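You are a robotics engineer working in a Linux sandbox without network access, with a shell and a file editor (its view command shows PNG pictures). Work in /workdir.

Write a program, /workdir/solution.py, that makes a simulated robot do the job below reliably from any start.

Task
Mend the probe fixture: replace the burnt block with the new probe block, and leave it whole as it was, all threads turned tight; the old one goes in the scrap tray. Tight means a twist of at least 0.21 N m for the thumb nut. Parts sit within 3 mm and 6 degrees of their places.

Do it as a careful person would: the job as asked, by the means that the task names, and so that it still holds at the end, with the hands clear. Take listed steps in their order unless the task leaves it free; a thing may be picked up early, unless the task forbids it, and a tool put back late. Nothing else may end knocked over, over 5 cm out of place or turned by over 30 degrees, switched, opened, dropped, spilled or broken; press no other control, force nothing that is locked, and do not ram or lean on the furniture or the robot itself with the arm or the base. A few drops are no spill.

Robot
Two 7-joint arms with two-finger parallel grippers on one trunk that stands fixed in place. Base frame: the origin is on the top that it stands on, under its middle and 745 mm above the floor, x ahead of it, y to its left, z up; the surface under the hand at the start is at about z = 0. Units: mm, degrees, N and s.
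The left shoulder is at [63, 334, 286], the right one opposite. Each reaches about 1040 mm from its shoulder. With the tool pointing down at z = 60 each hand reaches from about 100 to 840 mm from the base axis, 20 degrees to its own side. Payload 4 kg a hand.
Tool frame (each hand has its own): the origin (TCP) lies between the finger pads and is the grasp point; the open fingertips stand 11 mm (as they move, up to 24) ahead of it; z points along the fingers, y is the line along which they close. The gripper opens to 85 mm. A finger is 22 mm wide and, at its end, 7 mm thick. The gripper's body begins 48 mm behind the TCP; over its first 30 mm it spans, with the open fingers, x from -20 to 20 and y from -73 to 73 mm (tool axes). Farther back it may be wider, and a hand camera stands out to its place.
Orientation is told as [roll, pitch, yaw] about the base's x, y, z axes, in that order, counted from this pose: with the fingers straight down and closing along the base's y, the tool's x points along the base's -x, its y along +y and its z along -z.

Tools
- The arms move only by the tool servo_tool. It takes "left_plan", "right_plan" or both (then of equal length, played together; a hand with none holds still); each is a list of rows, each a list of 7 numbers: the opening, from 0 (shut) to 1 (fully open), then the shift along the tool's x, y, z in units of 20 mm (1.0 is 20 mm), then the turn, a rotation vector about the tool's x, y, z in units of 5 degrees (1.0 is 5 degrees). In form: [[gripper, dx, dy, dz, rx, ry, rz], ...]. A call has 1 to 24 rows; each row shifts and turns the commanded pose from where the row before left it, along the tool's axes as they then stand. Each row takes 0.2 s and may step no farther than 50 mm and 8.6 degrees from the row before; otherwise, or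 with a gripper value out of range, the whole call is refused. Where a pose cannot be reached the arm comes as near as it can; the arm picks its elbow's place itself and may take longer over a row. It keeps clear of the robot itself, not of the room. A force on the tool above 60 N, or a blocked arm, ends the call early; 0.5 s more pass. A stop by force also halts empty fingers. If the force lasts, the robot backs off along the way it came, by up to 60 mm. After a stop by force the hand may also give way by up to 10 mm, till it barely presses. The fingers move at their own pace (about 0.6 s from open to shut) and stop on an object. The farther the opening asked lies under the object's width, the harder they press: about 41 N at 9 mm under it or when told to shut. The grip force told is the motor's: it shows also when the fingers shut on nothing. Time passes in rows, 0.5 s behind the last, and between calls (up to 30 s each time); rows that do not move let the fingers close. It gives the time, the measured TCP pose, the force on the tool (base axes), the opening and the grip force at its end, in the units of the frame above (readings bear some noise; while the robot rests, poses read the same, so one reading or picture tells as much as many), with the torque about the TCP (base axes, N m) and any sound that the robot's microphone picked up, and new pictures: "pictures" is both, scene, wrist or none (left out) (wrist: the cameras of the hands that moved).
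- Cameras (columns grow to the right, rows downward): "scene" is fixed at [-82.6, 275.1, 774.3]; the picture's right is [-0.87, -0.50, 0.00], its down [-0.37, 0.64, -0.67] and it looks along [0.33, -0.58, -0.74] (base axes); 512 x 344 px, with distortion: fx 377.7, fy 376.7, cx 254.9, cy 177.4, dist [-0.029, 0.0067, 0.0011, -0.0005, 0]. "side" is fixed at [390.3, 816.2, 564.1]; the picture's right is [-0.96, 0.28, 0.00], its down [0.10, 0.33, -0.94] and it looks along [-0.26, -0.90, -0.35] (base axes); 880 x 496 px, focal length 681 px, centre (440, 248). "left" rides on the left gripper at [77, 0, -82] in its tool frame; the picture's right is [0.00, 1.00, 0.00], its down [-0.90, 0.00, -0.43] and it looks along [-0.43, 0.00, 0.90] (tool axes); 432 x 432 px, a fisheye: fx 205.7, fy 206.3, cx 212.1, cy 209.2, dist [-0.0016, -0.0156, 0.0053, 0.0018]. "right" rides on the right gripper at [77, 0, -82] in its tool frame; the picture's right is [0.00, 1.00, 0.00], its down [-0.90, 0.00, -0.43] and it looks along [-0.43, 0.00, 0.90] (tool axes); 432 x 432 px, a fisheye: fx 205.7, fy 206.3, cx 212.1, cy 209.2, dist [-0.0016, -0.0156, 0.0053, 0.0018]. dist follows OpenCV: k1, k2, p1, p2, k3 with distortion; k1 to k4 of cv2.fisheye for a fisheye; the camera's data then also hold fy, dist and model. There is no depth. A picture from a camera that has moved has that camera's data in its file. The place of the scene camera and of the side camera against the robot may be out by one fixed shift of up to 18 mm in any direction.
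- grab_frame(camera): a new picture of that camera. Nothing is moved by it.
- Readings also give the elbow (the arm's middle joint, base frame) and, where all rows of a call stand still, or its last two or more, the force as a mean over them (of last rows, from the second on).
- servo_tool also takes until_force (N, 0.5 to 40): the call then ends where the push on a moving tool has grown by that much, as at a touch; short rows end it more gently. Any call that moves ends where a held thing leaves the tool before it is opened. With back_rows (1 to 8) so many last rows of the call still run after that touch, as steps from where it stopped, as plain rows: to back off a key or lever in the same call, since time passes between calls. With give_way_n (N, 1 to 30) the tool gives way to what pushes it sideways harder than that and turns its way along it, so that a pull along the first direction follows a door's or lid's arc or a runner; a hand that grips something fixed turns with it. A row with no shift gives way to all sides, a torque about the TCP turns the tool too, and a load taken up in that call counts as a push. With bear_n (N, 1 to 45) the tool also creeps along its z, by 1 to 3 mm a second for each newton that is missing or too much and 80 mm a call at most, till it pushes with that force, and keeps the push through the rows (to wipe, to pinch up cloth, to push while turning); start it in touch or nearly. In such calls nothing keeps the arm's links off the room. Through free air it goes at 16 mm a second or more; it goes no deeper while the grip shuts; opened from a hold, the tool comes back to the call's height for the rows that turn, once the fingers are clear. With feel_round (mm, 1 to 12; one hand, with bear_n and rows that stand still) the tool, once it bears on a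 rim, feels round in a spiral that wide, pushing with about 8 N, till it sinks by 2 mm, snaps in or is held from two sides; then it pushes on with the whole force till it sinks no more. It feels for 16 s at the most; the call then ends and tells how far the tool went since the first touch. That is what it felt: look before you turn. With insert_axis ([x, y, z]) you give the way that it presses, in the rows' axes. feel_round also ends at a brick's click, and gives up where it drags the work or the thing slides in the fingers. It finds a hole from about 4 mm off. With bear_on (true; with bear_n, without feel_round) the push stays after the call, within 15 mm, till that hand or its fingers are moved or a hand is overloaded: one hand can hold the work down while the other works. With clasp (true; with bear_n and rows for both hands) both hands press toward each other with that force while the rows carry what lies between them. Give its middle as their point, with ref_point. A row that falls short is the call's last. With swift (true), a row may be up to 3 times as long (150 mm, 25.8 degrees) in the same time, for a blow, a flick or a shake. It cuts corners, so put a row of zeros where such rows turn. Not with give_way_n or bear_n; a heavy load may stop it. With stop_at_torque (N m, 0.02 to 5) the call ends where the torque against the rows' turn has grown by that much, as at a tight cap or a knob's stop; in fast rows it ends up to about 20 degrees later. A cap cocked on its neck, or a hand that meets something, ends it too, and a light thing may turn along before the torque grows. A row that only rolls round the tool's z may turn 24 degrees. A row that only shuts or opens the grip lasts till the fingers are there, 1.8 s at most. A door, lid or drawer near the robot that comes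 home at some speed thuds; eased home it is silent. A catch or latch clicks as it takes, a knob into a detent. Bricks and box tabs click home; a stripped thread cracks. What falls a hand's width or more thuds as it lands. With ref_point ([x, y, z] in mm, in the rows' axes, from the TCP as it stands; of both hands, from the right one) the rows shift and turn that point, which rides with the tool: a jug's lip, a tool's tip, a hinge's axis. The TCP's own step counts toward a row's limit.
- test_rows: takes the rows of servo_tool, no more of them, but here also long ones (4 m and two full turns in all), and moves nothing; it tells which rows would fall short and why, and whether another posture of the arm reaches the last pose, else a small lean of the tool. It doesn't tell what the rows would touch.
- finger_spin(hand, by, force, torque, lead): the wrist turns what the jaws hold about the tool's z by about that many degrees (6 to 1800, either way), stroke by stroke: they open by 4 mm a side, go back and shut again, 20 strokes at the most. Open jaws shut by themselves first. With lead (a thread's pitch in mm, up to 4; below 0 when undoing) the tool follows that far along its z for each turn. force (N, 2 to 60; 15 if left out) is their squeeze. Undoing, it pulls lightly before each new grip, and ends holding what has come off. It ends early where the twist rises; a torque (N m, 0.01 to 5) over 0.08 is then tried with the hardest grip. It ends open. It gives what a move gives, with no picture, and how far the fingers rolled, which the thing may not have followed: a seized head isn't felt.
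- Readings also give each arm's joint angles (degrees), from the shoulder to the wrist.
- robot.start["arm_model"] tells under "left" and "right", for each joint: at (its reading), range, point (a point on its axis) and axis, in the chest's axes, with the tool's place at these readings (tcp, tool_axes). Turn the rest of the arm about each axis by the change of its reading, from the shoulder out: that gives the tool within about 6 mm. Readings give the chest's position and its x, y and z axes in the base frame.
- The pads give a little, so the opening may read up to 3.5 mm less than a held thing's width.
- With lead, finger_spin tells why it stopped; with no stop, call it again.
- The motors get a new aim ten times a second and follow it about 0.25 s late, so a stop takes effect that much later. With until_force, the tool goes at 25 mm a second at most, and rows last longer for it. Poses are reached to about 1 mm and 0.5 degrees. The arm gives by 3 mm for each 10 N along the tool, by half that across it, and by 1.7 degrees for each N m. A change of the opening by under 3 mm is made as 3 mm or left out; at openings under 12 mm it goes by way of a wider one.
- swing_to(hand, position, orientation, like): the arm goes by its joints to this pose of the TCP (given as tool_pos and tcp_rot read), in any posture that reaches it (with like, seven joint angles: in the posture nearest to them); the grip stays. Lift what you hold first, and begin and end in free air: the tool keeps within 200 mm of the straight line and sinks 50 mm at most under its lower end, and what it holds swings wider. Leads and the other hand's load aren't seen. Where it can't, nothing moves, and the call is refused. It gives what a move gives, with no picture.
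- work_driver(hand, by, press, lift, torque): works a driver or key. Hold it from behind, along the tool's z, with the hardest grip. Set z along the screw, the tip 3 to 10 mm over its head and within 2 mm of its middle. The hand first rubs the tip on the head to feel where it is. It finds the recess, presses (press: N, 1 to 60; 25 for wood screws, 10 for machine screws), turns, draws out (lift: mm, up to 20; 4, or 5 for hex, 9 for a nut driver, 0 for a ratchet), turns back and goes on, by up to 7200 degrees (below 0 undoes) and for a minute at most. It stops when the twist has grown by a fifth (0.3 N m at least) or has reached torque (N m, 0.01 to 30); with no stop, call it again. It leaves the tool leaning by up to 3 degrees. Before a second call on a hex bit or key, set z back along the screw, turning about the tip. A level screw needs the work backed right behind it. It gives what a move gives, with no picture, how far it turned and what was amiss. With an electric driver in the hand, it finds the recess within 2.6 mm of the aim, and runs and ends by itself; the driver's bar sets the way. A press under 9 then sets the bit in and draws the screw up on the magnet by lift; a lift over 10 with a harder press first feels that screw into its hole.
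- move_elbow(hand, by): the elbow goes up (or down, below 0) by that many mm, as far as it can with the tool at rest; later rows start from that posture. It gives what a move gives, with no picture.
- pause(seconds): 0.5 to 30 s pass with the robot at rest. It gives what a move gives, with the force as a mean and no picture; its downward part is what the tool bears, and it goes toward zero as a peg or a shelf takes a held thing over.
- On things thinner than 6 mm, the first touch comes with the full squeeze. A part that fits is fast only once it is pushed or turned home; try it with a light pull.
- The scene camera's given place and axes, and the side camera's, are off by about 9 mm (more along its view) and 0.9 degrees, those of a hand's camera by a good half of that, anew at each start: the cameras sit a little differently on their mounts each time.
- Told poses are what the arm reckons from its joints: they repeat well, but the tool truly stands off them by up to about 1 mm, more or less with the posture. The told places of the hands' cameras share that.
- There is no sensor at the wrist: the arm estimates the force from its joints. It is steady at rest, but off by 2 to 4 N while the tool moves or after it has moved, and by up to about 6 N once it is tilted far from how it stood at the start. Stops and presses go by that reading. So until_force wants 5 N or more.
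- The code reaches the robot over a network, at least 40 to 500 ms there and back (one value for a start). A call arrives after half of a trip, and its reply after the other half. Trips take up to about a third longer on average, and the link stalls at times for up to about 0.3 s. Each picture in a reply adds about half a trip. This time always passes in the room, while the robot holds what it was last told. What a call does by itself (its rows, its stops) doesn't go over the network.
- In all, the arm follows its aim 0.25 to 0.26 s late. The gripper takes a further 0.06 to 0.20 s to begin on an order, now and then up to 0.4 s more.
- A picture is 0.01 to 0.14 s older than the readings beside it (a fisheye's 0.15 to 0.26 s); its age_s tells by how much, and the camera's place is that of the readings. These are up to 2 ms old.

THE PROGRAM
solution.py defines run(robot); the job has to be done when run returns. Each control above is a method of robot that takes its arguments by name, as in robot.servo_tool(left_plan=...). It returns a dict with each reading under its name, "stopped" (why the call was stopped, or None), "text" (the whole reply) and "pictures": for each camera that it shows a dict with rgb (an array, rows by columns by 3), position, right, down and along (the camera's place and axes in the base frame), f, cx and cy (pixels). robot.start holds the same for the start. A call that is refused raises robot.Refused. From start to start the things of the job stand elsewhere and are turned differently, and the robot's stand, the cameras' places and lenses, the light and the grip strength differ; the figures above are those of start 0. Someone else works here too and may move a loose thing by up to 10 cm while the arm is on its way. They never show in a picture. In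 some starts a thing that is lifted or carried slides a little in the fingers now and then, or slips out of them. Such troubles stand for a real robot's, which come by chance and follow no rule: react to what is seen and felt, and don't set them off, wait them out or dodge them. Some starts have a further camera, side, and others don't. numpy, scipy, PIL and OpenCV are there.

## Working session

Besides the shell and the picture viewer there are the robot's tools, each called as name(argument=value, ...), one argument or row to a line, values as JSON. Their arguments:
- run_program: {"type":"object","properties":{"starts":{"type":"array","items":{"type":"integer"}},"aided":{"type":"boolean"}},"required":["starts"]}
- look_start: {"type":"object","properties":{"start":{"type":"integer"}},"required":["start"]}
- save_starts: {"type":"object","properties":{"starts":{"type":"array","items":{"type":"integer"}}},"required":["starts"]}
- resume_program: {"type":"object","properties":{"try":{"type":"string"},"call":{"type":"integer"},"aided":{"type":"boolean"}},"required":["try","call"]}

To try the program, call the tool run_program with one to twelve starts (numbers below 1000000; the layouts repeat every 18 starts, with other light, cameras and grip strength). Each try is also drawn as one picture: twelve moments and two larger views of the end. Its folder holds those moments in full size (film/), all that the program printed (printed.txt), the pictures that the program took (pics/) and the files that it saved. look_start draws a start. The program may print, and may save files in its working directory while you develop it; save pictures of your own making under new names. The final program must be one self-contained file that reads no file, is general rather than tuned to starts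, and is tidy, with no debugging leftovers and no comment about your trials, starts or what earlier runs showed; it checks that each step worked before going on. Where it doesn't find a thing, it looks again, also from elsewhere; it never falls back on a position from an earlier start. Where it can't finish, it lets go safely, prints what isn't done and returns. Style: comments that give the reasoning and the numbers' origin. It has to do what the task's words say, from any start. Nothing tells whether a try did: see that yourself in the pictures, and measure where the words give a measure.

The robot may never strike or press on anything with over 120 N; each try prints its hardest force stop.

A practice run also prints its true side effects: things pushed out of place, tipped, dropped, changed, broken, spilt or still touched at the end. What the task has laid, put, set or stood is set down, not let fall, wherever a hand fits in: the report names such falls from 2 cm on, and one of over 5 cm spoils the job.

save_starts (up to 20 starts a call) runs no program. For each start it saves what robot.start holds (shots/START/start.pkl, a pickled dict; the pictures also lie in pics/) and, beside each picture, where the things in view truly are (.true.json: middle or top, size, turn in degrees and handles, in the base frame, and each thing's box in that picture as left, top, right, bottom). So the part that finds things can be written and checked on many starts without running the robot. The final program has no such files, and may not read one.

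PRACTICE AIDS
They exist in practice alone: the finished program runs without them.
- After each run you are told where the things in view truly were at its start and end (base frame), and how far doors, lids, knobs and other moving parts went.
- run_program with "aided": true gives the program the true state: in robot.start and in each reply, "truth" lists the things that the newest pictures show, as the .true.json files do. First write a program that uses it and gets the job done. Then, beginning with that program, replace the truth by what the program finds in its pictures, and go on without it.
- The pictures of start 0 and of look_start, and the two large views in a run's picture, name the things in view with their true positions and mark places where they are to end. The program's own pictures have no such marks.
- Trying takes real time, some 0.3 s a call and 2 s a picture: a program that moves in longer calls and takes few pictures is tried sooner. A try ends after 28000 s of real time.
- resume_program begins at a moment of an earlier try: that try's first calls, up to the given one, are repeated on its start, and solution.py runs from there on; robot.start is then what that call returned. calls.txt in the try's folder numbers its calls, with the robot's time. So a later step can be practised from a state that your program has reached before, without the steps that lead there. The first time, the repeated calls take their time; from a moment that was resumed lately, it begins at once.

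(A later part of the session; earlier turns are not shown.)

```bash
cd /workdir; cat src/p1_geom.py src/p2_shapes.py
```

```text
"""Mends the probe fixture.

Both thumb nuts and the guide plate are taken off and laid on the mat, the burnt block goes into
the scrap tray, and the new block, the plate and the nuts go on in that order, the nuts turned
tight. One arm works at a time. Every part is measured from close by before it is gripped and again
in the fingers before it is put down; one that has been moved or has slipped out is looked for.
"""

import collections
import contextlib
import functools
import itertools
import operator
import re

import cv2
import numpy as np
from scipy import ndimage
from scipy.sparse import csgraph
from scipy.spatial.transform import Rotation

# ---------------------------------------------------------------------------------------------
# Geometry. Millimetres and degrees, in the robot's base frame unless said otherwise.

DOWN = np.diag([-1.0, 1.0, -1.0])  # the tool's axes at roll = pitch = yaw = 0
UP = np.array([0.0, 0.0, 1.0])
first = operator.itemgetter(0)
debug = lambda *a: None


def turn(vector):
    """Rotation matrix of a rotation vector."""
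    return Rotation.from_rotvec(vector, degrees=True).as_matrix()


def turn_of(matrix):
    return Rotation.from_matrix(matrix).as_rotvec(degrees=True)


def wrap(angle, period=360.0):
    return (angle + period / 2) % period - period / 2


def bearing(vector):
    return np.degrees(np.arctan2(vector[..., 1], vector[..., 0]))


def norm(vectors):
    return np.linalg.norm(vectors, axis=-1)


class Pose:
    """A frame: p is its origin and the columns of R are its axes. Both may be stacks of many."""

    def __init__(self, p=(0, 0, 0), R=np.eye(3)):
        self.p, self.R = np.array(p, float), np.array(R, float)

    def __matmul__(self, other):
        return Pose(self.p + self.R @ other.p, self.R @ other.R)

    def __call__(self, points):
        return np.asarray(points, float) @ self.R.swapaxes(-1, -2) + (self.p if self.p.ndim == 1 else self.p[:, None])

    @staticmethod
    def stack(poses):
        return Pose([pose.p for pose in poses], [pose.R for pose in poses])

    def inverse(self):
        return Pose(-self.R.T @ self.p, self.R.T)

    def moved(self, shift):
        return Pose(self.p + shift, self.R)

    def at_height(self, z):
        return Pose([self.p[0], self.p[1], z], self.R)

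    def spun(self, angle):
        """Turned about the vertical through its origin."""
        return Pose(self.p, turn([0, 0, angle]) @ self.R)

    def nudged(self, six):
        """Shifted along and turned about its own axes."""
        return self @ Pose(six[:3], turn(six[3:]))

    def toward(self, other, share):
        shift, rotation = (np.multiply.outer(share, way) for way in (other.p - self.p, turn_of(self.R.T @ other.R)))
        return Pose(self.p + shift, self.R @ turn(rotation))

    def gap(self, other):
        """Distance and angle to another pose."""
        return float(norm(other.p - self.p)), float(norm(turn_of(self.R.T @ other.R)))

    @property
    def yaw(self):
        """Heading of the x axis. For a tool, which points down, it is read off the y axis, to hold in a lean too."""
        return np.where(self.R[..., 2, 2] < -0.3, wrap(bearing(self.R[..., 1]) + 90), bearing(self.R[..., 0]))[()]

    @property
    def tilt(self):
        return float(np.degrees(np.arccos(np.clip(self.R[2, 2], -1, 1))))


def flat(x, y, z, yaw):
    return Pose([x, y, z], turn([0, 0, yaw]))


def hand_down(x, y, z, yaw, lean=0.0):
    """Tool pose with the fingers down and the camera standing out toward yaw.

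    A positive lean tips the wrist toward the camera's side; the fingers still close level.
    """
    return Pose([x, y, z], turn([0, 0, yaw]) @ turn([0, lean, 0]) @ np.diag([1.0, -1.0, -1.0]))


def level_grid(xs, ys, z):
    return np.stack(np.meshgrid(xs, ys, z, indexing="ij"), -1)[:, :, 0]


def box_points(low, high, step):
    """Points on the faces of a box, at most a step apart."""
    axes = [np.linspace(a, b, int(np.ceil(abs(b - a) / step)) + 1) for a, b in zip(low, high)]
    grid = np.stack(np.meshgrid(*axes, indexing="ij"), -1).reshape(-1, 3)
    return grid[((grid == low) | (grid == high)).any(1)]


def robust_fit(residuals, spread, scale, start=0.0):
    """Parameters that make the residuals small; each is held to zero by its prior spread.

    Residuals well over scale count little (Cauchy weights), so a few false edges do no harm.
    """
    spread = np.asarray(spread, float)
    x, free = np.zeros(len(spread)) + start, np.flatnonzero(spread)
    for _ in range(6):
        r = residuals(x)
        J = np.column_stack([(residuals(x + 0.01 * np.eye(len(x))[i]) - r) / 0.01 for i in free])
        w = 1 / (scale ** 2 + r ** 2)
        prior = spread[free] ** -2.0
        x[free] -= np.linalg.solve(J.T @ (w[:, None] * J) + np.diag(prior), J.T @ (w * r) + prior * x[free])
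    return x


# ---------------------------------------------------------------------------------------------
# The parts and the hand. Sizes and heights are those of the fixture's parts as measured.

STUD_X = 62.0      # the two studs stand this far from the fixture's middle
STUD_TOP = 63.0    # their tips, which are narrower than the thread below
NUT_PITCH = 1.25
NUT_TRAVEL = 2200  # degrees from tight to free
TRAY_FLOOR = 4.0
TRAY_WALL = 6.0


class Shape:
    """An upright box or disc with its origin in the middle of its underside.

    colour names its pixel class. Each of its contrasts weighs red, green and blue so that the shape is
    brighter than something it may be seen against. reach is its height with what sticks out of its top.
    """

    def __init__(self, size, colour=None, contrasts=(), reach=None, disc=False, holes=()):
        self.size, self.colour, self.contrasts, self.disc = np.array(size, float), colour, contrasts, disc
        self.height, self.reach = size[2], reach or size[2]
        self.half = self.size[:2] / 2
        self.hull = box_points([*-self.half, 0], [*self.half, self.reach], 12)
        self.symmetry = range(0, 360, 30 if disc else 180)  # turns that leave it as it was
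        self.halo = 1.0 if disc else 0.1  # pixels by which its edges may be off; a nut's chamfer is bright or dark
        # Points on the edges of the top, and the normals that point off it. The sides are too
        # dark to be told from the mat.
        rim = self.circle(0, self.half[0], 28) if disc else self.rectangle(*self.half)
        edges = rim + [(point, -out) for x in holes for point, out in self.circle(x, 4.3, 14)]
        self.points = np.array([point for point, _ in edges]) + self.height * UP
        self.points[len(rim):, 2] = self.reach if disc else self.height
        self.normals = np.array([out for _, out in edges])
        # A box's long sides fit also when it is shifted along them, and a nut's rim also when it
        # is upside down. So the ends and the hole are judged apart.
        self.telling = np.arange(len(edges)) >= len(rim) if disc else np.abs(self.normals[:, 0]) > 0.5
        self.inner = (self.points - 2.5 * self.normals)[:len(rim):2]  # just inside the rim
        self.skin, self.facing = self.faces(self.size)

    @staticmethod
    def faces(size):
        """Points all over a box, and their normals, as long as the share of its top that each stands for."""
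        counts, points, normals = np.ceil(size / [15, 5, 4]).astype(int), [], []
        for axis, way in itertools.product(range(3), (-1, 1)):
            spans = [(np.arange(count) + 0.5) / count - 0.5 for count in counts]
            spans[axis] = [way / 2]
            face = np.array(list(itertools.product(*spans)))
            points += list((face + UP / 2) * size)
            normals += [np.eye(3)[axis] * way * size[2] / size[axis] / len(face)] * len(face)
        return np.array(points), np.array(normals)

    @staticmethod
    def circle(x, radius, count):
        outs = [np.array([np.cos(a), np.sin(a), 0]) for a in np.arange(count) * 2 * np.pi / count]
        return [(radius * out + [x, 0, 0], out) for out in outs]

    @staticmethod
    def rectangle(a, b):
        along = [np.linspace(3 - h, h - 3, int(h / 2.5)) for h in (a, b)]
        return ([(np.array([x, s * b, 0]), np.array([0.0, s, 0])) for s in (-1, 1) for x in along[0]]
                + [(np.array([s * a, y, 0]), np.array([s, 0.0, 0])) for s in (-1, 1) for y in along[1]])

    def outside(self, points):
        """How far points of its own frame lie outside its footprint; below zero they are inside."""
        if self.disc:
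            return norm(points[..., :2]) - self.half[0]
        d = np.abs(points[..., :2]) - self.half
        return norm(np.maximum(d, 0)) + np.minimum(d.max(-1), 0)


BASE = Shape((200, 100, 12), "blue", [(-0.4, -0.4, 1.2)])
BLOCK = Shape((150, 40, 16), "cream", [(1, -0.2, -0.2)], reach=30, holes=(-STUD_X, STUD_X))
PLATE = Shape((150, 48, 10), "white", [(1, -0.2, -0.2)], holes=(-STUD_X, STUD_X))
BLOCK_SIDE = Shape((150, 16, 40), BLOCK.colour)  # lying on its side, with the pins toward y
BLOCK_OVER = Shape((150, 40, 30), BLOCK.colour)  # standing on its pins
PLATE_SIDE = Shape((150, 10, 48), PLATE.colour)
NUT = Shape((30, 30, 16), "yellow", [(1, 0, -1.05), (1.2, -0.5, -0.3)], disc=True, holes=(0,))  # dull, or in glare
# A nut has a collar under its head. Upside down the head lies lower, and the collar lifts the hole.
NUT_OVER = Shape((30, 30, 10.5), NUT.colour, NUT.contrasts, reach=16, disc=True, holes=(0,))
NUT_RIM = Shape((10.5, 29, 29), NUT.colour)  # its head as it stands on a flat, with the collar toward x
# Its skin has a point for each 30 mm2, or 1/23 of its top. They lie on rings of (radius, z, count, way up):
# around the head and the collar, and on their faces.
NUT_RINGS = ((15, 2.6, 16, 0), (15, 7.9, 16, 0), (8, 13.2, 8, 0),
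             (12.5, 0, 14, -1), (7, 0, 8, -1), (12, 10.5, 16, 1), (6.3, 16, 6, 1))
NUT_OVER.skin, NUT_OVER.facing = np.swapaxes([(point + z * UP, (up * UP if up else out) / 23)
                                              for radius, z, count, up in NUT_RINGS
                                              for point, out in Shape.circle(0, radius, count)], 0, 1)
TRAY = Shape((200, 120, 40), "yellow", [(1.2, -0.5, -0.5)])
PEDESTAL = Shape((144, 27, 24))  # it stands on the base and bears the block
STUD = Shape((9, 9, STUD_TOP), disc=True)
NUTS = (NUT, NUT_OVER, NUT_RIM)
ON_SIDE = {BLOCK: BLOCK_SIDE, PLATE: PLATE_SIDE}
ON_EDGE = (BLOCK_SIDE, BLOCK_OVER, PLATE_SIDE, NUT_RIM)
SEAT = {BLOCK: 24.0, PLATE: 40.0, **dict.fromkeys(NUTS, 50.0)}  # the height of each part's underside on the fixture


def headroom(points, bodies, margin=1.5):
    """How high the points are over those (shape, pose) bodies that they are above or next to."""
    least = np.inf
    for shape, pose in bodies:
        local = pose.inverse()(points)
        d = shape.outside(local)
        over = (d < margin) & (d > (-TRAY_WALL - margin if shape is TRAY else -np.inf))
        least = min(least, local[over, 2].min(initial=np.inf) - shape.reach)
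    return least


def depth_in(points, bodies):
    """How deep points lie in the bench, or in or under one of these (shape, pose) bodies."""
    depth = np.maximum(-points[..., 2], 0)
    for shape, pose in bodies:
        if shape is not TRAY:
            local = pose.inverse()(points)
            depth = np.maximum(depth, np.minimum(-shape.outside(local), shape.height - local[..., 2]))
    return depth


def fingertip(width):
    """How far the fingertips stand ahead of the TCP: they swing on 57 mm links as they close."""
    return 24.3 - 57 + np.sqrt(57 ** 2 - ((width - 13) / 2) ** 2)


def hand_boxes(width):
    """The hand in tool axes as boxes (low corner, high corner), with the fingers this far apart."""
    y, tip = width / 2, fingertip(width)
    boxes = [([-20, -25, -78], [20, 25, -54]),       # palm
             ([-42, -55, -160], [42, 55, -72]),      # gripper body
             ([-75, -20, -115], [-42, 20, -70]),     # box on the far side
             ([42, -22, -140], [95, 22, -66]),       # hand camera
             ([42, -48, -185], [88, 48, -135]),      # the arm's own camera
             ([-50, -50, -260], [50, 50, -160]),     # wrist tube
             ([-70, -70, -370], [70, 70, -260])]     # wrist joint
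    for low, high in (([-11, y, tip - 38], [11, y + 8, tip]),               # pad
                      ([-9, y + 8, tip - 38], [9, y + 14, tip - 4]),        # its holder
                      ([-16, y, -48], [16, y + 26, tip - 38]),              # links
                      ([-20, 25, -78], [20, 62 + y / 4, -48])):             # knuckle
        boxes += [(low, high), ([low[0], -high[1], low[2]], [high[0], -low[1], high[2]])]
    return boxes


@functools.cache
def hand_points(width):
    """Points on the hand; on the fingers they are so close that no stud passes between them."""
    return np.vstack([box_points(low, high, 8 if high[2] > 0 else 12 if high[2] > -100 else 30)
                      for low, high in hand_boxes(width)])


def load_of(shape, grip):
    """Points on the hand and on what it holds, in tool axes."""
    return [hand_points(shape.size[1]), grip.inverse()(shape.hull)]


class Thing:
    """A part or the tray, with its pose and its place.

    The place is "fixture", "tray" or "mat" for a thing that lies there as it should, "stud" for a
    nut that is on its thread but not tight, "astray" for a part that has fallen onto something or
    stands on edge, "hand" while it is held and None while it is lost.
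    """

    def __init__(self, name, shape, home=None):
        self.name, self.home = name, home
        self.shape = self.upright = shape  # after a fall it may lie as another shape
        self.pose = self.place = None
        self.stud = 0.0       # a nut's place along the fixture
        self.grip = None      # while it is held: the tool's pose in the thing's frame
        self.direct = False   # whether that grip serves to take it home
        self.stops = []       # where it was picked up without getting home from there
        self.tried = []       # the tool's poses in the tries to grip it since it was last lifted
        self.decoys = []      # where it seemed to be, but no hand could get at it
        self.unfit = set()    # arms that turned out to have no room to work on it
```

```bash
cd /workdir; cat src/p3_vision.py src/p4_room.py
```

```text
# ---------------------------------------------------------------------------------------------
# Seeing. Only the hand cameras are used: they come close, and their errors can be measured.

MAT = np.array([0.58, 1.0, 0.67])  # the mat's red, green and blue; pictures are balanced to it
MOUNT_SPREAD = [4, 4, 4, 0.5, 0.5, 0.5]  # the task gives 5 mm and half a degree for a hand camera
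Edges = collections.namedtuple("Edges", "shape pixels normals found visible")


class View:
    """A fisheye picture from an arm's camera, balanced and sorted into colour classes."""

    def __init__(self, picture, arm):
        self.arm, self.lens, self.tool, self.width = arm, picture, arm.pose, arm.width
        axes = np.column_stack([picture[key] for key in ("right", "down", "along")])
        self.told = Pose(picture["position"], Rotation.from_matrix(axes).as_matrix())
        rgb = picture["rgb"].astype(np.float32) + 2
        smooth = cv2.GaussianBlur(rgb, (0, 0), 0.8)
        greenish = (smooth[..., 1] > 1.2 * smooth[..., ::2].max(-1)) & (smooth[..., 1] > 30)
        mat = np.median(smooth[greenish], 0) if greenish.sum() > 500 else 100 * MAT
        arm.casts.append(mat / mat[1])  # glare pales the mat in one picture, but the camera's cast stays
        gain = MAT / (mat[1] * np.median(arm.casts, 0))
        self.rgb = (rgb * gain).astype(np.float32)
        r, g, b = np.moveaxis(np.log(smooth * gain), -1, 0)
        red, blue = r - g, b - g
        # Log ratios to green: mat -0.54 and -0.40, base -0.18 and 0.11, block 0.07 and -0.30,
        # plate 0.01 and -0.07, tray and nuts 0.21 and -1.2. The limits lie between them. Brass
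        # that mirrors the mat is no longer red, but still lacks blue.
        self.classes = {"green": (red < -0.2) & (blue < -0.13) & (g > -1.3),
                        "blue": (red < -0.03) & (blue > -0.03) & (g > -0.7),
                        "cream": (red > -0.15) & (red - blue > 0.22) & (blue > -0.65) & (g > -1),
                        "white": (np.abs(red) < 0.12) & (blue > -0.2) & (g > 0.25),
                        "yellow": (red > -0.03) & (blue < -0.5) & (g > -0.8) | (blue < -0.7),
                        "pale": (np.abs(red) < 0.18) & (np.abs(blue + 0.1) < 0.18) & (g > -0.2)}
        self.bleached = (np.abs(red) < 0.15) & (blue > -0.65) & (g > 0.1)  # as glare leaves any part's top
        rows, columns = np.indices(g.shape)
        self.clear = np.hypot(rows - g.shape[0] / 2, columns - g.shape[1] / 2) < 0.485 * g.shape[0]
        boxes = hand_boxes(self.width)
        for low, high in boxes[:2] + boxes[-8:]:
            self.clear &= ~self.cover(self.tool(box_points(low, high, 20)), 2)

    @property
    def camera(self):
        return self.told.nudged(self.arm.mount)

    def project(self, points, camera=None):
        x, y, z = np.moveaxis((camera or self.camera).inverse()(points), -1, 0)
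        radius = np.hypot(x, y) + 1e-9
        angle = np.arctan2(radius, z)
        bent = angle * np.polyval([*self.lens["dist"][::-1], 1], np.minimum(angle, 1.3) ** 2) / radius
        return np.stack([self.lens["cx"] + self.lens["f"] * x * bent, self.lens["cy"] + self.lens["fy"] * y * bent], -1)

    def ground(self):
        """For each pixel, where its ray meets the bench."""
        rows, columns = np.indices(self.clear.shape)
        x, y = (columns - self.lens["cx"]) / self.lens["f"], (rows - self.lens["cy"]) / self.lens["fy"]
        angle = np.hypot(x, y) + 1e-9  # the lens bends that by under 1 %
        rays = np.dstack([x, y, angle / np.tan(angle)]) @ self.camera.R.T
        return self.camera.p + rays * (self.camera.p[2] / np.maximum(-rays[..., 2:], 0.01))

    def cover(self, points, grow):
        """The pixels that a convex body hides, and so many more around them."""
        mask = np.zeros(self.rgb.shape[:2], np.uint8)
        cv2.fillConvexPoly(mask, cv2.convexHull(np.round(self.project(points)).astype(np.int32)), 1)
        return cv2.dilate(mask, cv2.getStructuringElement(cv2.MORPH_ELLIPSE, (2 * grow + 1,) * 2)) > 0

    @staticmethod
    def sample(image, pixels):
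        columns, rows = np.moveaxis(pixels, -1, 0)
        return ndimage.map_coordinates(image.astype(np.float32), [rows, columns], order=1)

    def covers(self, bodies, grow=2):
        """The pixels that the hand or these (shape, pose) bodies take up."""
        return np.any([~self.clear] + [self.cover(pose(shape.hull), grow) for shape, pose in bodies], 0)


def find_edges(view, shape, pose, search, contrast):
    """The shape's edges in a picture, within so many pixels of where the pose puts them.

    Gives for each of the shape's edge points the pixel found, the edge's normal there, whether it
    was found and whether it is in view.
    """
    points = shape.points
    pixels = view.project(pose(points))
    tangent = view.project(pose(points + 0.5 * np.cross(UP, shape.normals))) - pixels
    normal = tangent[:, ::-1] * [1, -1] / norm(tangent)[:, None]
    normal *= np.sign((normal * (view.project(pose(points + 0.5 * shape.normals)) - pixels)).sum(1))[:, None]
    steps = np.arange(-search - 1.5, search + 1.6, 0.5)
    line = pixels[:, None] + steps[:, None] * normal[:, None]
    profile = view.sample(view.rgb @ np.float32(contrast), line)
    drop = profile[:, :-4] - profile[:, 4:]  # over 2 pixels, about the blur of an edge
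    steps = steps[2:-2]
    best = np.argmax((drop * np.exp(-(steps / search) ** 2))[:, 1:-1], 1) + 1
    before, peak, after = (drop[np.arange(len(best)), best + i] for i in (-1, 0, 1))
    offset = steps[best] + 0.25 * np.clip((after - before) / np.maximum(2 * peak - before - after, 1e-6), -2, 2)
    visible = view.sample(view.clear, pixels) > 0.9
    found = visible & (peak > 0.1) & (np.abs(offset) < search)  # the mat's grain makes drops under 0.05
    return Edges(shape, pixels + offset[:, None] * normal, normal, found, visible)


def edge_errors(view, edges, pose, camera):
    """How many pixels the pose puts each edge that was found outside of where it was found."""
    return ((view.project(pose(edges.shape.points), camera) - edges.pixels) * edges.normals).sum(1)[edges.found]


def agreement(edges, errors):
    """The share of the edges in view that a fit explains: of the telling ones or the others, whichever is less."""
    telling = edges[0].shape.telling
    visible, good = np.array([e.visible for e in edges]), np.array([e.found for e in edges])
    good[good] = np.abs(errors) < 1.2
    return float(min(good[:, group].sum() / max(visible[:, group].sum(), 12) for group in (telling, ~telling)))


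def fit_pose(views, shape, pose, spread, searches=(6, 3, 2)):
    """Lays the shape's edges on those in the pictures.

    spread says how free each of the pose's six ways is. Gives the pose, and the share of the
    edges in view that it explains.
    """
    fits = [fit_edges(views, shape, pose, spread, searches, contrast) for contrast in shape.contrasts]
    return max(fits, key=lambda fit: fit[1], default=(pose, 0.0))


def fit_edges(views, shape, pose, spread, searches, contrast):
    cameras = [view.camera for view in views]
    # From close by a millimetre is more than a pixel, and the first search reaches as many of those.
    zoom = max(1, *(view.lens["f"] / norm(camera.p - pose.p) for view, camera in zip(views, cameras)))
    for search in (zoom * searches[0], *searches) if zoom > 1.2 else searches:
        edges = [find_edges(view, shape, pose, search, contrast) for view in views]

        def errors(x):  # the last parameter is the halo, which widens or narrows the whole outline
            placed = pose.nudged(x[:6])
            return np.concatenate([edge_errors(v, e, placed, c) + x[6] for v, e, c in zip(views, edges, cameras)])

        if sum(e.found.sum() for e in edges) < 12:
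            return pose, 0.0
        x = robust_fit(errors, [*spread, shape.halo], max(0.5, search / 5))
        agree = agreement(edges, errors(x))
        pose = pose.nudged(x[:6])
    return pose, agree


def match(view, shape, z, centre, radius, ignore=None, count=1):
    """Likely level poses, best first, of a shape whose underside is at z and that lies on the mat.

    The picture is projected onto the plane of the shape's top. A place scores for the shape's
    colour inside its outline and for bare mat around it, which sets the real parts apart from
    their pictures on the white leaflet. The score is 1 at best.
    """
    cell = 1.5 if shape.disc else 3.0
    gap = 10 if shape is TRAY else 2  # the tray's tall side may show beyond its rim
    extent = int((radius + norm(shape.half) + gap + 10) / cell)
    span = np.arange(-extent, extent + 1) * cell
    plane = level_grid(span + centre[0], span + centre[1], z + shape.height)
    pixels = view.project(plane)
    seen = view.sample(view.clear if ignore is None else view.clear & ~ignore, pixels)
    own, green = view.classes[shape.colour], view.classes["green"]
    if shape is not BASE and shape is not TRAY:
        own = np.maximum(own, 0.6 * view.bleached)
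    own, green = view.sample(own, pixels), view.sample(green, pixels)
    inside = np.float32(seen * (own - green - 0.5 * np.clip(1 - own - green, 0, 1)))
    around = np.float32(seen * (2 * green - 1 - own))
    size = int((norm(shape.half) + gap + 10) / cell)
    local = level_grid(*[np.arange(-size, size + 1) * cell] * 2, 0)
    yaws = [0] if shape.disc else np.arange(0, 180, 5)
    scores = []
    for yaw in yaws:
        d = shape.outside(local @ turn([0, 0, yaw]))
        # Only a band along the rim counts: the middle holds pins, a window or another part.
        body = np.float32((d < -1) & (d > (-16 if shape is BASE else -10)))
        ring = np.float32((d > gap) & (d < gap + 10))
        scores.append(cv2.matchTemplate(inside, body / body.sum(), cv2.TM_CCORR) * 0.6
                      + cv2.matchTemplate(around, ring / ring.sum(), cv2.TM_CCORR) * 0.4)
    scores, middles = np.array(scores), plane[size:-size, size:-size]
    best, found = scores.max(0), []
    for _ in range(count):
        at = np.unravel_index(np.argmax(best), best.shape)
        found.append((float(best[at]), flat(*middles[at][:2], z, yaws[np.argmax(scores[:, at[0], at[1]])])))
        best[norm(middles - middles[at]) < shape.size[1]] = -9
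    return found


def filling(view, image, shape, poses):
    """The sum of an image over a shape's outline in each of these poses; 1 for its top seen square on."""
    sight = np.einsum("nij,ni->nj", poses.R, view.camera.p - poses.p)
    shown = np.maximum(sight / norm(sight)[:, None] @ shape.facing.T, 0)
    return (shown * view.sample(image, view.project(poses(shape.skin)))).sum(1)


def locate(views, evidence, shape, centre, bodies=()):
    """The pose, at any height and lean, in which a shape best fills its colour in pictures from several sides.

    evidence holds an image for each: 1 for the colour, -1 for any other and 0 where that tells
    nothing. Random poses near the centre are scored, less so as they sink into the bench or one of
    the bodies, and the best are varied less and less. Also gives the share of that outline which has
    the colour, and the same for a ring around it.
    """
    random, angles = np.random.default_rng(0), [180, 180, 90] if shape.disc else [90, 30, 90]
    tries = [*centre[:2], 38, 0, 0, 0] + random.uniform(-1, 1, (6000, 6)) * [45, 45, 34, *angles]
    for jitter in (8, 8, 6, 5, 4, 3, 2, 1.5, 1, 0.7, 0.5):
        R = Rotation.from_euler("xyz", tries[:, 3:], degrees=True).as_matrix()
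        poses = Pose(tries[:, :3] - R[..., 2] * shape.height / 2, R)
        score = np.mean([filling(view, cv2.GaussianBlur(image, (0, 0), 1 + jitter / 2), shape, poses)
                         for view, image in zip(views, evidence)], 0)
        sunk = depth_in(poses(shape.skin), bodies).max(1)
        order = np.argsort(sunk / 30 - score)[:40]
        steps = jitter * np.array([0.5, 0.5, 0.5, 6, 6, 6] if shape.disc else [0.7, 0.7, 0.7, 4, 0.8, 0.8])
        tries = np.vstack([tries[order], np.repeat(tries[order], 25, 0) + steps * random.normal(size=(1000, 6))])
    pose = Pose(poses.p[order[0]], R[order[0]])
    covers = [[view.cover(pose(shape.skin), grow) for grow in (0, 4, 8)] for view in views]
    shares = [[(image[part] > 0.8).sum() / max((image[part] != 0).sum(), 50) for part in (body, far & ~near)]
              for image, (body, near, far) in zip(evidence, covers)]
    return pose, float(score[order[0]]), *np.mean(shares, 0)


def roughness(views, pose):
    """How much blue changes from place to place over the middle of a block's top.

    That is under 0.02 on its plain underside and over 0.05 among its pins. A face that is hardly
    seen counts as between the two.
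    """
    grid = np.array([[[x, y, BLOCK.height + 3] for x in range(-39, 40, 3)] for y in range(-9, 10, 3)])
    weights, values = [0.3], [0.035]
    for view in views:
        sight, pixels = pose.inverse()(view.camera.p) - BLOCK.height * UP, view.project(pose(grid))
        blue = np.log(view.sample(cv2.GaussianBlur(view.rgb[..., 2], (0, 0), 0.7), pixels) + 0.05)
        weights.append(max(sight[2] / norm(sight), 0) ** 2 * view.sample(view.clear, pixels).min())
        values.append(np.mean([np.abs(np.diff(blue, axis=axis)).mean() for axis in (0, 1)]))
    return np.average(values, weights=weights)


def is_burnt(view, pose):
    """The scorch leaves a block's middle a third as bright as its ends, and grey; a shadow leaves it cream."""
    def green_and_blue(xs, ys):
        pixels = view.project(pose([[x, y, BLOCK.height] for x in xs for y in ys]))
        return 0.01 + np.median([view.sample(view.rgb[..., i], pixels) for i in (1, 2)], 1)

    middle, ends = green_and_blue((-20, -10, 0, 10, 20), (-11, 11)), green_and_blue((-52, -45, 45, 52), (-15, 15))
    return middle[0] / ends[0] - 1.5 * np.log(middle[1] / middle[0] / 0.78) < 0.5


def measure(view, shape, pose, searches=(6, 3, 2)):
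    """The pose of a level shape whose height is known, and the share of its edges that agree.

    Its size in the picture is left free, so that an error in the camera's place doesn't pull at its
    ends. From close by that size tells the error along the view, and the arm's camera is corrected.
    """
    fitted, agree = fit_pose([view], shape, pose, [8, 8, 3, 0, 0, 8], searches)
    ray = fitted(shape.height * UP) - view.camera.p
    slide = ray * (pose.p[2] - fitted.p[2]) / ray[2]
    if agree > 0.7 and shape in (BASE, BLOCK, PLATE) and norm(ray) < 190 and norm(slide) < 8:
        view.arm.mount[:3] += 0.6 * slide @ view.camera.R
        debug("depth", np.round(slide[2], 1))
    return fitted.moved(slide), agree


def calibrate(views, fixture, doubt):
    """The fixture's pose, from the outline of its base in one camera's pictures from several sides.

    The camera's mounting error turns with the hand while the base stays, so the same fit finds that
    error too; it is kept in the arm. doubt is how far the pose given may be out. Also gives the share
    of the edges that agree.
    """
    poses = [fit_pose([view], BASE, match(view, BASE, 0, fixture.p, 25)[0][1], [8, 8, 8, 1, 1, 3])[0] for view in views]
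    poses = [pose.spun(180) if abs(wrap(pose.yaw - fixture.yaw)) > 90 else pose for pose in poses]
    x = 0.0
    for scale in (3.0, 1.0, 0.5, 0.4):
        edges = [find_edges(view, BASE, pose, 2.5, BASE.contrasts[0]) for view, pose in zip(views, poses)]

        def errors(x):
            return np.concatenate([edge_errors(view, e, fixture.nudged(x[:6]), view.told.nudged(x[7:])) + x[6]
                                   for view, e in zip(views, edges)])

        x = robust_fit(errors, [doubt, doubt, 0, 0, 0, doubt / 4, 0.3, *MOUNT_SPREAD], scale, x)
        poses = [fixture.nudged(x[:6])] * len(views)
        views[0].arm.mount = x[7:]
    return poses[0], agreement(edges, errors(x))


# ---------------------------------------------------------------------------------------------
# The room: where the mat is bare, and how high things stand.

class Room:
    """A height map of the bench, made from where pictures show the mat and where they never do."""

    CELL = 4.0
    TALLEST = 280.0  # the leaflet is 265 high
    SLOPE = 2.9      # it is a tent that leans away from the robot, up 265 in 96

    def __init__(self, shoulders):
        self.cells = level_grid(np.arange(-160, 760, self.CELL), np.arange(-1000, 1000, self.CELL), 0)
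        x, y = self.cells[..., 0], self.cells[..., 1]
        self.seen, self.pale = np.zeros(x.shape, bool), np.zeros(x.shape, bool)
        # The robot's mast with foot and bracket, and its arms' bases, each with 5 mm to spare.
        self.robot = np.where((x < 72) & (np.abs(y) < 40), 126.0, np.where(np.hypot(x, y) < 57, 95.0, 0.0))
        self.robot[(x < 15) & (np.abs(y) < 28)] = 700
        for shoulder in shoulders:
            self.robot[norm(self.cells[..., :2] - shoulder[:2]) < 55] = 220
        self.snug = self.fixed = self.bench = self.bare = self.openness = self.walls = None

    def distance(self, shape, pose):
        """How far each cell is from the footprint of a thing, which may lean."""
        levels = np.linspace(0, shape.height, 1 + int(pose.tilt / 15))
        return np.min([shape.outside(flat(*pose(z * UP), pose.yaw).inverse()(self.cells)) for z in levels], 0)

    def depth(self, area):
        """How far each cell of an area is from its border."""
        return ndimage.distance_transform_edt(area) * self.CELL

    def take_in(self, view, bodies):
        """Adds a picture. bodies are the (shape, pose) of known things, which hide only mat."""
        labels, _ = ndimage.label(view.classes["green"])
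        mat = (labels > 0) & (np.bincount(labels.ravel())[labels] > 300)  # green specks may be print
        for shape, pose in bodies:
            mat |= view.cover(pose(shape.hull), 4) & ~view.classes["pale"]
            self.seen |= self.distance(shape, pose) < 6
        pixels = view.project(self.cells)
        self.seen |= view.sample(mat & view.clear, pixels) > 0.9
        self.pale |= view.sample(view.classes["pale"] & view.clear, pixels) > 0.9

        x, y = self.cells[..., 0], self.cells[..., 1]
        xs, ys = x[self.seen.sum(1) > 20, 0], y[0, self.seen.sum(0) > 20]
        if len(xs) == 0 or len(ys) == 0:
            return
        self.walls = (ys.min(), ys.max())  # walls stand right behind the mat's far edge and ends
        inside = (x <= xs.max()) & (y >= ys.min()) & (y <= ys.max())
        hidden = ndimage.binary_opening(~self.seen, np.ones((3, 3))) & (x > xs.min())
        # Mat shows under the tent's ends, so all that lies behind a large hidden patch counts as
        # covered, widening by a cell in three for a leaflet that stands askew. Nearer than 160
        # the mat is hidden by the robot itself, or by something low.
        large = ndimage.binary_opening(hidden & inside & (x > 160), np.ones((8, 8)))
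        large = ndimage.binary_dilation(large, iterations=4, mask=hidden)
        behind = np.zeros(x.shape)
        for row in range(1, len(behind)):
            before = ndimage.maximum_filter1d(behind[row - 1], 3 if row % 3 == 0 else 1)
            behind[row] = np.where((before > 0) | large[row], before + self.CELL, 0)
        top = np.maximum(np.minimum(self.SLOPE * behind, self.TALLEST), 45.0 * hidden)
        carton = large & ~ndimage.binary_dilation(self.pale, iterations=4)  # 100 high, with upright sides
        self.snug = np.where(inside, np.maximum(top, 105.0 * carton), 2000.0)
        self.fixed = ndimage.maximum_filter(self.snug, 5)  # the same with a margin of 8
        self.bench = inside & (x > xs.min())
        self.bare = (self.fixed == 0) & (self.robot == 0) & (x > xs.min() + 25)  # well off the bench's edge
        self.openness = self.depth((self.fixed < 60) & (self.robot == 0) & (x > xs.min()))

    def heights(self, bodies):
        """Height maps for a hand and for what it holds, with these things, each 4 mm larger than it is.

        The robot keeps its hands off its own body, but doesn't see what they hold.
        """
        heights = self.fixed.copy()
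        for shape, pose in bodies:
            d = self.distance(shape, pose)
            solid = (d < 4) & (d > -TRAY_WALL - 4) if shape is TRAY else d < 4
            heights[solid] = np.maximum(heights[solid], pose(shape.hull)[:, 2].max() + 4)
        return heights, np.maximum(heights, self.robot)

    def leeway(self, bodies):
        """For each cell, how far the bare mat reaches around it."""
        bare = self.bare.copy()
        for shape, pose in bodies:
            bare &= self.distance(shape, pose) > 0
        return self.depth(bare)

    def read(self, grid, points):
        index = np.round((points[..., :2] - self.cells[0, 0, :2]) / self.CELL).astype(int)
        return grid[np.clip(index[..., 0], 0, grid.shape[0] - 1), np.clip(index[..., 1], 0, grid.shape[1] - 1)]

    def in_sight(self, camera):
        """The cells of the bench where nothing tall hides a part from this place, seen at most 60 degrees aslant."""
        tall, sight = np.maximum(self.snug, self.robot), self.bench & (norm(camera - self.cells) < 2 * camera[2])
        for z in range(50, int(min(camera[2], self.TALLEST)), 20):
            sight &= self.read(tall, self.cells + (camera - self.cells) * (z - 15) / (camera[2] - 15)) < z
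        return sight

    def clearance(self, heights, load, pose):
        """How far a load is above the height maps. It is the hand's points and those of what it holds."""
        placed = [pose(points) for points in load]
        return np.min([(points[..., 2] - self.read(grid, points)).min(-1) for grid, points in zip(heights, placed)], 0)
```

```bash
cd /workdir; cat src/p5_arm.py
```

```text
# ---------------------------------------------------------------------------------------------
# Moving an arm.

UPPER_ARM, FOREARM, WRIST = 420.8, 314.4, 309.5  # from the arm model; the last is wrist to TCP
FULL_OPENING = 85.0
CAMERA = np.array([77.0, 0.0, -82.0])  # in tool axes


class Trouble(Exception):
    """A step did not work out. It may be tried again."""


class Link:
    """Calls the robot's controls and keeps the newest readings."""

    def __init__(self, robot):
        self.robot, self.readings = robot, dict(robot.start)

    def __call__(self, control, **arguments):
        try:
            reply = getattr(self.robot, control)(**arguments)
        except self.robot.Refused as refusal:
            raise Trouble(f"{control} was refused: {refusal}") from None
        self.readings.update(reply)
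        return reply


def between(start, keys, step, angle):
    """Poses along the way through the keys, at most a step and an angle apart."""
    poses = []
    for key in keys:
        distance, rotation = start.gap(key)
        count = max(1, int(np.ceil(max(distance / step, rotation / angle))))
        poses += [start.toward(key, i / count) for i in range(1, count + 1)]
        start = key
    return poses


class Arm:
    def __init__(self, link, name):
        self.link, self.name, self.side = link, name, 1 if name == "left" else -1
        self.shoulder = np.add(link.readings["chest position"], link.readings["arm_model"][name]["point"][1])
        self.mount = np.zeros(6)  # the camera's true place against its told one
        self.calibrated = False
        self.casts = []           # the mat's colour in each of its pictures
        self.aim = self.pose      # the commanded pose, from which rows count
        self.opening = FULL_OPENING
        self.parked = False
        self.wall = np.inf        # how far the wall on its side is from the shoulder

    def reading(self, key):
        return self.link.readings[f"{self.name}_{key}"]

    @property
    def pose(self):
        rotation = Rotation.from_euler("xyz", self.reading("tcp_rot"), degrees=True)
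        return Pose(self.reading("tool_pos"), rotation.as_matrix() @ DOWN)

    @property
    def width(self):
        return self.reading("grip_width")

    def wrist(self, pose):
        return pose.p - WRIST * pose.R[..., 2] - self.shoulder

    def stretch(self, places):
        """0 for a place on the bench in the middle of an upright hand's reach, 1 at its inner or outer limit."""
        return np.abs(norm(places[..., :2] - self.shoulder[:2]) - 480) / 210

    def twist(self, pose):
        """About the last joint's angle: zero with the camera pointing away from the shoulder."""
        return wrap(pose.yaw - bearing(self.wrist(pose)))

    def heading(self, pose):
        """The tool's yaw, counted so that a turn between two never takes the last joint through its stop."""
        return bearing(self.wrist(pose)) + self.twist(pose)

    def bend(self, pose):
        """The angle from the forearm down to the tool, with the elbow at its highest. At zero the wrist flips over."""
        wrist = self.wrist(pose)
        length, out = np.clip(norm(wrist), 200, 730), norm(wrist[..., :2])
        fold = np.arcsin((length ** 2 + FOREARM ** 2 - UPPER_ARM ** 2) / (2 * length * FOREARM))
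        lean = np.arctan2((pose.R[..., :2, 2] * wrist[..., :2]).sum(-1) / out, -pose.R[..., 2, 2])
        return np.degrees(np.arctan2(wrist[..., 2], out) + fold - lean)

    def elbow_room(self, pose):
        """How far the elbow, 60 in radius, stays from the wall. As the tool rolls it swings up to 60 degrees aside."""
        length = np.clip(norm(self.wrist(pose)), 200, 730)
        x, y, z = np.moveaxis(self.wrist(pose), -1, 0) / length
        along = (UPPER_ARM ** 2 - FOREARM ** 2 + length ** 2) / (2 * length)
        aside = np.sqrt(UPPER_ARM ** 2 - along ** 2) * (0.87 * np.abs(x) - 0.5 * self.side * y * z) / np.hypot(x, y)
        return self.wall - 60 - self.side * y * along - aside

    def berth(self, pose):
        """How far the hand is from where the robot stops it for its own body, or the elbow from the wall.

        With its camera the hand is about a circle 22 off its axis, whose middle test_rows keeps 130
        from an arm's base, 95 from an upper arm and 78 from the mast's foot.
        """
        middle, z = (pose.p + 22 * pose.R[..., 0] - 100 * pose.R[..., 2])[..., :2], pose.p[..., 2]
        to_arm = norm(np.abs(middle) - np.abs(self.shoulder[:2])) - np.where(z < 250, 130, 95)
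        return np.min([to_arm, norm(middle) - np.where(z < 100, 78, 0), self.elbow_room(pose)], 0)

    def in_range(self, pose):
        """The elbow's range lets the wrist be 254 to 722 from the shoulder; it is kept from behind the mast.

        The last joint ends at 175 degrees, of which 25 are left for the elbow's swing. The wrist must not flip.
        """
        wrist = self.wrist(pose)
        reached = (np.abs(norm(wrist) - 488) <= 234) & (wrist[..., 0] > -100)
        return reached & (np.abs(self.twist(pose)) <= 150) & (self.bend(pose) > 2)

    def strain(self, pose):
        """Small where the arm is at ease, growing near each of its limits and infinite beyond them.

        The berth is an estimate, so 8 less may be tried.
        """
        stretch, twist, berth = (norm(self.wrist(pose)) - 488) / 234, self.twist(pose) / 150, self.berth(pose)
        strain = (3 * stretch ** 8 + 2 * twist ** 4
                  + np.maximum(3 - berth, 0) / 6 + np.maximum(12 - self.bend(pose), 0) / 10)
        return np.where((berth > -8) & self.in_range(pose), strain, np.inf)[()]

    def arc(self, start, goal):
        """Keys of the straight way from pose to pose, a quarter turn apart at most."""
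        heading = self.heading(start)
        if abs(self.twist(start)) > 155:  # near the stop, the forearm tells on which side of it the joint is
            forearm = bearing(self.shoulder + self.wrist(start) - self.reading("elbow"))
            heading = forearm + wrap(start.yaw - forearm)
        yaw = self.heading(goal) - heading
        count = int(abs(yaw) / 90) + 1
        return [start.toward(goal.spun(-yaw), i / count).spun(yaw * i / count) for i in range(1, count + 1)]

    def rows(self, poses):
        steps = [a.inverse() @ b for a, b in zip([self.aim, *poses], poses)]
        return [np.r_[self.opening / FULL_OPENING, step.p / 20, turn_of(step.R) / 5].tolist() for step in steps]

    def still(self, count=1):
        return [[self.opening / FULL_OPENING, 0, 0, 0, 0, 0, 0]] * count

    def obstacle(self, keys):
        """Asks the robot: the index of the first of these poses that it can't get to, or None."""
        moves = [i for i, before in enumerate([self.aim, *keys[:-1]]) if max(before.gap(keys[i])) > 0.1]
        rows = self.rows([keys[i] for i in moves])
        short = rows and re.search(r"row (\d+)", self.link("test_rows", **{f"{self.name}_plan": rows})["text"])
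        return moves[int(short[1]) - 1] if short else None

    def play(self, rows, **options):
        """Runs rows and gives the reason if they were stopped."""
        self.parked = False
        for batch in (rows[i:i + 24] for i in range(0, len(rows), 24)):
            stopped = self.link("servo_tool", **{f"{self.name}_plan": batch}, **options)["stopped"]
            for row in batch:
                self.aim = self.aim.nudged(np.multiply(row[1:], [20, 20, 20, 5, 5, 5]))
            distance, angle = self.aim.gap(self.pose)
            if stopped or distance > 12 or angle > 4:  # the robot then commands the pose that it reached
                self.aim = self.pose
                return stopped or "the arm fell short"
        return None

    def follow(self, keys, step=45):
        """Goes through free air, in rows at least a tenth under the robot's limit of 50 mm and 8.6 degrees.

        The commanded pose isn't told, and half a degree of error in it makes 4 mm over a long way.
        So its estimate is drawn toward the pose reached, and a miss is made up for.
        """
        for way in (keys, keys[-1:], keys[-1:]):
            poses = between(self.aim, way, step, 7.8) + way[-1:]
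            while poses:
                # The elbow may swing by 20 a row, so it is watched near a wall, when it is low and in a lean.
                ahead = Pose.stack(poses)
                easy = self.elbow_room(ahead).min() > 30 and self.elbow_gap() > 140 and ahead.R[:, 2, 2].max() < -0.9
                count = 24 if easy else 6
                if stopped := self.play(self.rows(poses[:count])):
                    raise Trouble(stopped)
                if poses := poses[count:]:
                    self.raise_elbow()
            self.aim = self.aim.toward(self.pose, 0.25)
            if self.pose.gap(keys[-1])[0] < 2:
                return
            self.aim = Pose(self.pose.p, self.aim.R)
        raise Trouble("the arm fell short")

    def elbow_gap(self):
        """How far the elbow, 60 in radius, is from the wall or over the leaflet's ridge."""
        _, y, z = self.reading("elbow")
        return min(self.wall - self.side * (y - self.shoulder[1]), z - 265) - 60

    def raise_elbow(self):
        """The elbow swings aside and down as the tool rolls to and fro."""
        if (gap := self.elbow_gap()) < 100:
            self.link("move_elbow", hand=self.name, by=175 - gap)

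    def feel_to(self, goal, force, via=()):
        """Moves slowly to a pose. True if a touch of this force ended it sooner."""
        stopped = self.play(self.rows(between(self.aim, [*via, goal], 4, 8)), until_force=force)
        if stopped and "as much as was asked" not in stopped:
            raise Trouble(stopped)
        return bool(stopped)

    def press(self, along=(), **options):
        """Bears down with 8 N, as deep as that takes the tool, on the spot or along these poses."""
        self.play(self.rows(along) or self.still(4), bear_n=8, **options)
        self.aim = self.pose
        self.feel_to(self.aim.moved(-3 * UP), 5)  # after a stop at a touch the commanded pose is known again

    def grip(self, opening):
        self.opening = float(np.clip(opening, 0, FULL_OPENING))
        self.play(self.still(2))

    def roll(self, angle, rise=0.0, step=23.5):
        """Rows that turn a downward tool anticlockwise as seen from above, and raise it."""
        count = max(1, int(np.ceil(abs(angle) / step)))
        return [[self.opening / FULL_OPENING, 0, 0, -rise / count / 20, 0, 0, -angle / count / 5]] * count

    def look(self):
        return View(self.link("grab_frame", camera=self.name)["pictures"][self.name], self)

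    def soar(self):
        """Raises the hand straight up till it is well over the leaflet's ridge. False if it can't reach so high."""
        out = norm(self.wrist(self.aim)[:2])
        top = np.sqrt(max(720 ** 2 - out ** 2, 0)) + self.shoulder[2] - WRIST
        self.follow([self.aim.at_height(max(self.aim.p[2], min(top, 350)))])
        return self.aim.p[2] > 330

    def park(self):
        """Leans the upper arm back by 18 degrees and holds the hand high and to the side.

        That lets the other hand work right next to this arm's base. The forearm swings out as
        far as keeps the hand, 100 in radius, 70 from the wall.
        """
        swing = np.degrees(np.arcsin(np.clip((self.wall - 170) / FOREARM, 0, 0.65)))
        elbow = self.shoulder + turn([0, -18, 0]) @ (UPPER_ARM * UP)
        wrist = elbow + turn([0, 0, self.side * swing]) @ turn([0, -20, 0]) @ [FOREARM, 0, 0]
        reply = self.link("swing_to", hand=self.name, position=(wrist - WRIST * UP).tolist(),
                          orientation=[0.0, 0.0, float(wrap(self.side * swing + 180))],
                          like=[0.0, -18.0, float(swing), 88.0, 0.0, 110.0, 0.0])
        self.aim, self.parked = self.pose, True
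        if reply["stopped"]:
            raise Trouble(reply["stopped"])


class Roadmap:
    """Ways from one pose to another through a coarse grid of poses. Low and short ones come first."""

    def __init__(self, arm, room, heights, load, start, goal):
        self.arm, self.room, self.heights, self.load = arm, room, heights, load
        ends, low = (start, goal), min(start.p[2], goal.p[2])
        nodes = [end.moved(rise * UP) for rise in (0, 20, 45, 80, 130, 200) for end in ends]
        columns = len(nodes)
        ys, twists = [end.p[1] for end in ends], [arm.twist(end) for end in ends]
        grid = itertools.product(range(110, 351, 60), np.arange(min(ys) - 140, max(ys) + 141, 70))
        for place in [*np.linspace(start.p[:2], goal.p[:2], 5), *grid]:
            for end, twist in zip(ends * 2, [*twists, np.mean(twists) - 45, np.mean(twists) + 45]):
                pose = Pose([*place, low], end.R).spun(bearing(place - arm.shoulder[:2]) + twist - end.yaw)
                lowest = low + max(10 - room.clearance(heights, load, pose), 0)
                # 135 clears the fixture with a part in the hand, and 345 the leaflet.
                nodes += [pose.at_height(z) for z in sorted({lowest, max(lowest, 135), max(lowest, 345)})]
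        self.berth = min(4, arm.berth(start), arm.berth(goal)) - 1
        usable = self.reachable(Pose.stack(nodes))
        self.nodes = [node for i, node in enumerate(nodes) if usable[i] or i < columns]
        nodes = Pose.stack(self.nodes)
        length, headings = norm(nodes.p[:, None] - nodes.p), arm.heading(nodes)
        height = (nodes.p[:, None, 2] + nodes.p[:, 2]) / 2 - low
        self.cost = 40 + length * (1 + height / 300) + 0.7 * np.abs(headings[:, None] - headings)
        if len(load) > 1:  # a part is best carried low and over bare mat, where a fall does least harm
            risk = np.clip(1 - room.depth(heights[1] == 0) / (norm(load[1][:, :2]).max() + 20), 0, 1)
            under = [room.read(risk, share * nodes.p[:, None] + (1 - share) * nodes.p)
                     for share in (0.1, 0.3, 0.5, 0.7, 0.9)]
            self.cost += length * (height / 40 + 3 * np.mean(under, 0))
        length[:columns, :columns] = 0
        self.cost[length > 300] = np.inf
        self.to_goal = csgraph.dijkstra(self.cost, indices=1)
        self.clear = {(0, i) for i in range(2, columns, 2)}  # straight up is clear from wherever the hand is

    def reachable(self, poses):
        return self.arm.in_range(poses) & (self.arm.berth(poses) > self.berth)

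    def passable(self, i, j):
        keys = [self.nodes[i], *self.arm.arc(self.nodes[i], self.nodes[j])]
        for a, b in zip(keys, keys[1:]):
            count = int(max(np.divide(a.gap(b), (10, 6)))) + 1
            way = a.toward(b, np.arange(1, count + 1) / count)
            if not self.reachable(way).all() or self.room.clearance(self.heights, self.load, way).min() < 5:
                return False
        return True

    def search(self):
        """The legs of a way as pairs of nodes, or None. It is A*, checking a leg only when it is needed."""
        spent, came_from = {0: 0.0}, {}
        for _ in range(1500):
            done = list(spent)
            total = np.array(list(spent.values()))[:, None] + self.cost[done] + 1.3 * self.to_goal
            total[:, done] = np.inf
            row, j = np.unravel_index(np.argmin(total), total.shape)
            i = done[row]
            if total[row, j] == np.inf:
                break
            if (i, j) in self.clear or self.passable(i, j):
                self.clear.add((i, j))
                spent[j], came_from[j] = spent[i] + self.cost[i, j], i
            else:
                self.cost[i, j] = np.inf
            if 1 in spent:
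                legs = [(came_from[1], 1)]
                while legs[0][0] != 0:
                    legs.insert(0, (came_from[legs[0][0]], legs[0][0]))
                return legs
        return None

    def way(self, before=(), then=()):
        """Keys of a way that the robot confirms, also with the keys before it and those after it; or None."""
        for _ in range(8):
            legs = self.search()
            if legs is None:
                break
            arcs = [self.arm.arc(self.nodes[i], self.nodes[j]) for i, j in legs]
            # The arm lags and would cut a corner, so it rests there for a row.
            keys, owners = zip(*[(key, leg) for leg, arc in zip(legs, arcs) for key in [*arc, arc[-1]]][:-1])
            short = self.arm.obstacle([*before, *keys, *then])
            if short is None:
                return list(keys)
            if not 0 <= short - len(before) < len(keys):
                break
            i, j = owners[short - len(before)]
            self.cost[i if j == 1 else slice(None), j] = np.inf
        return None
```

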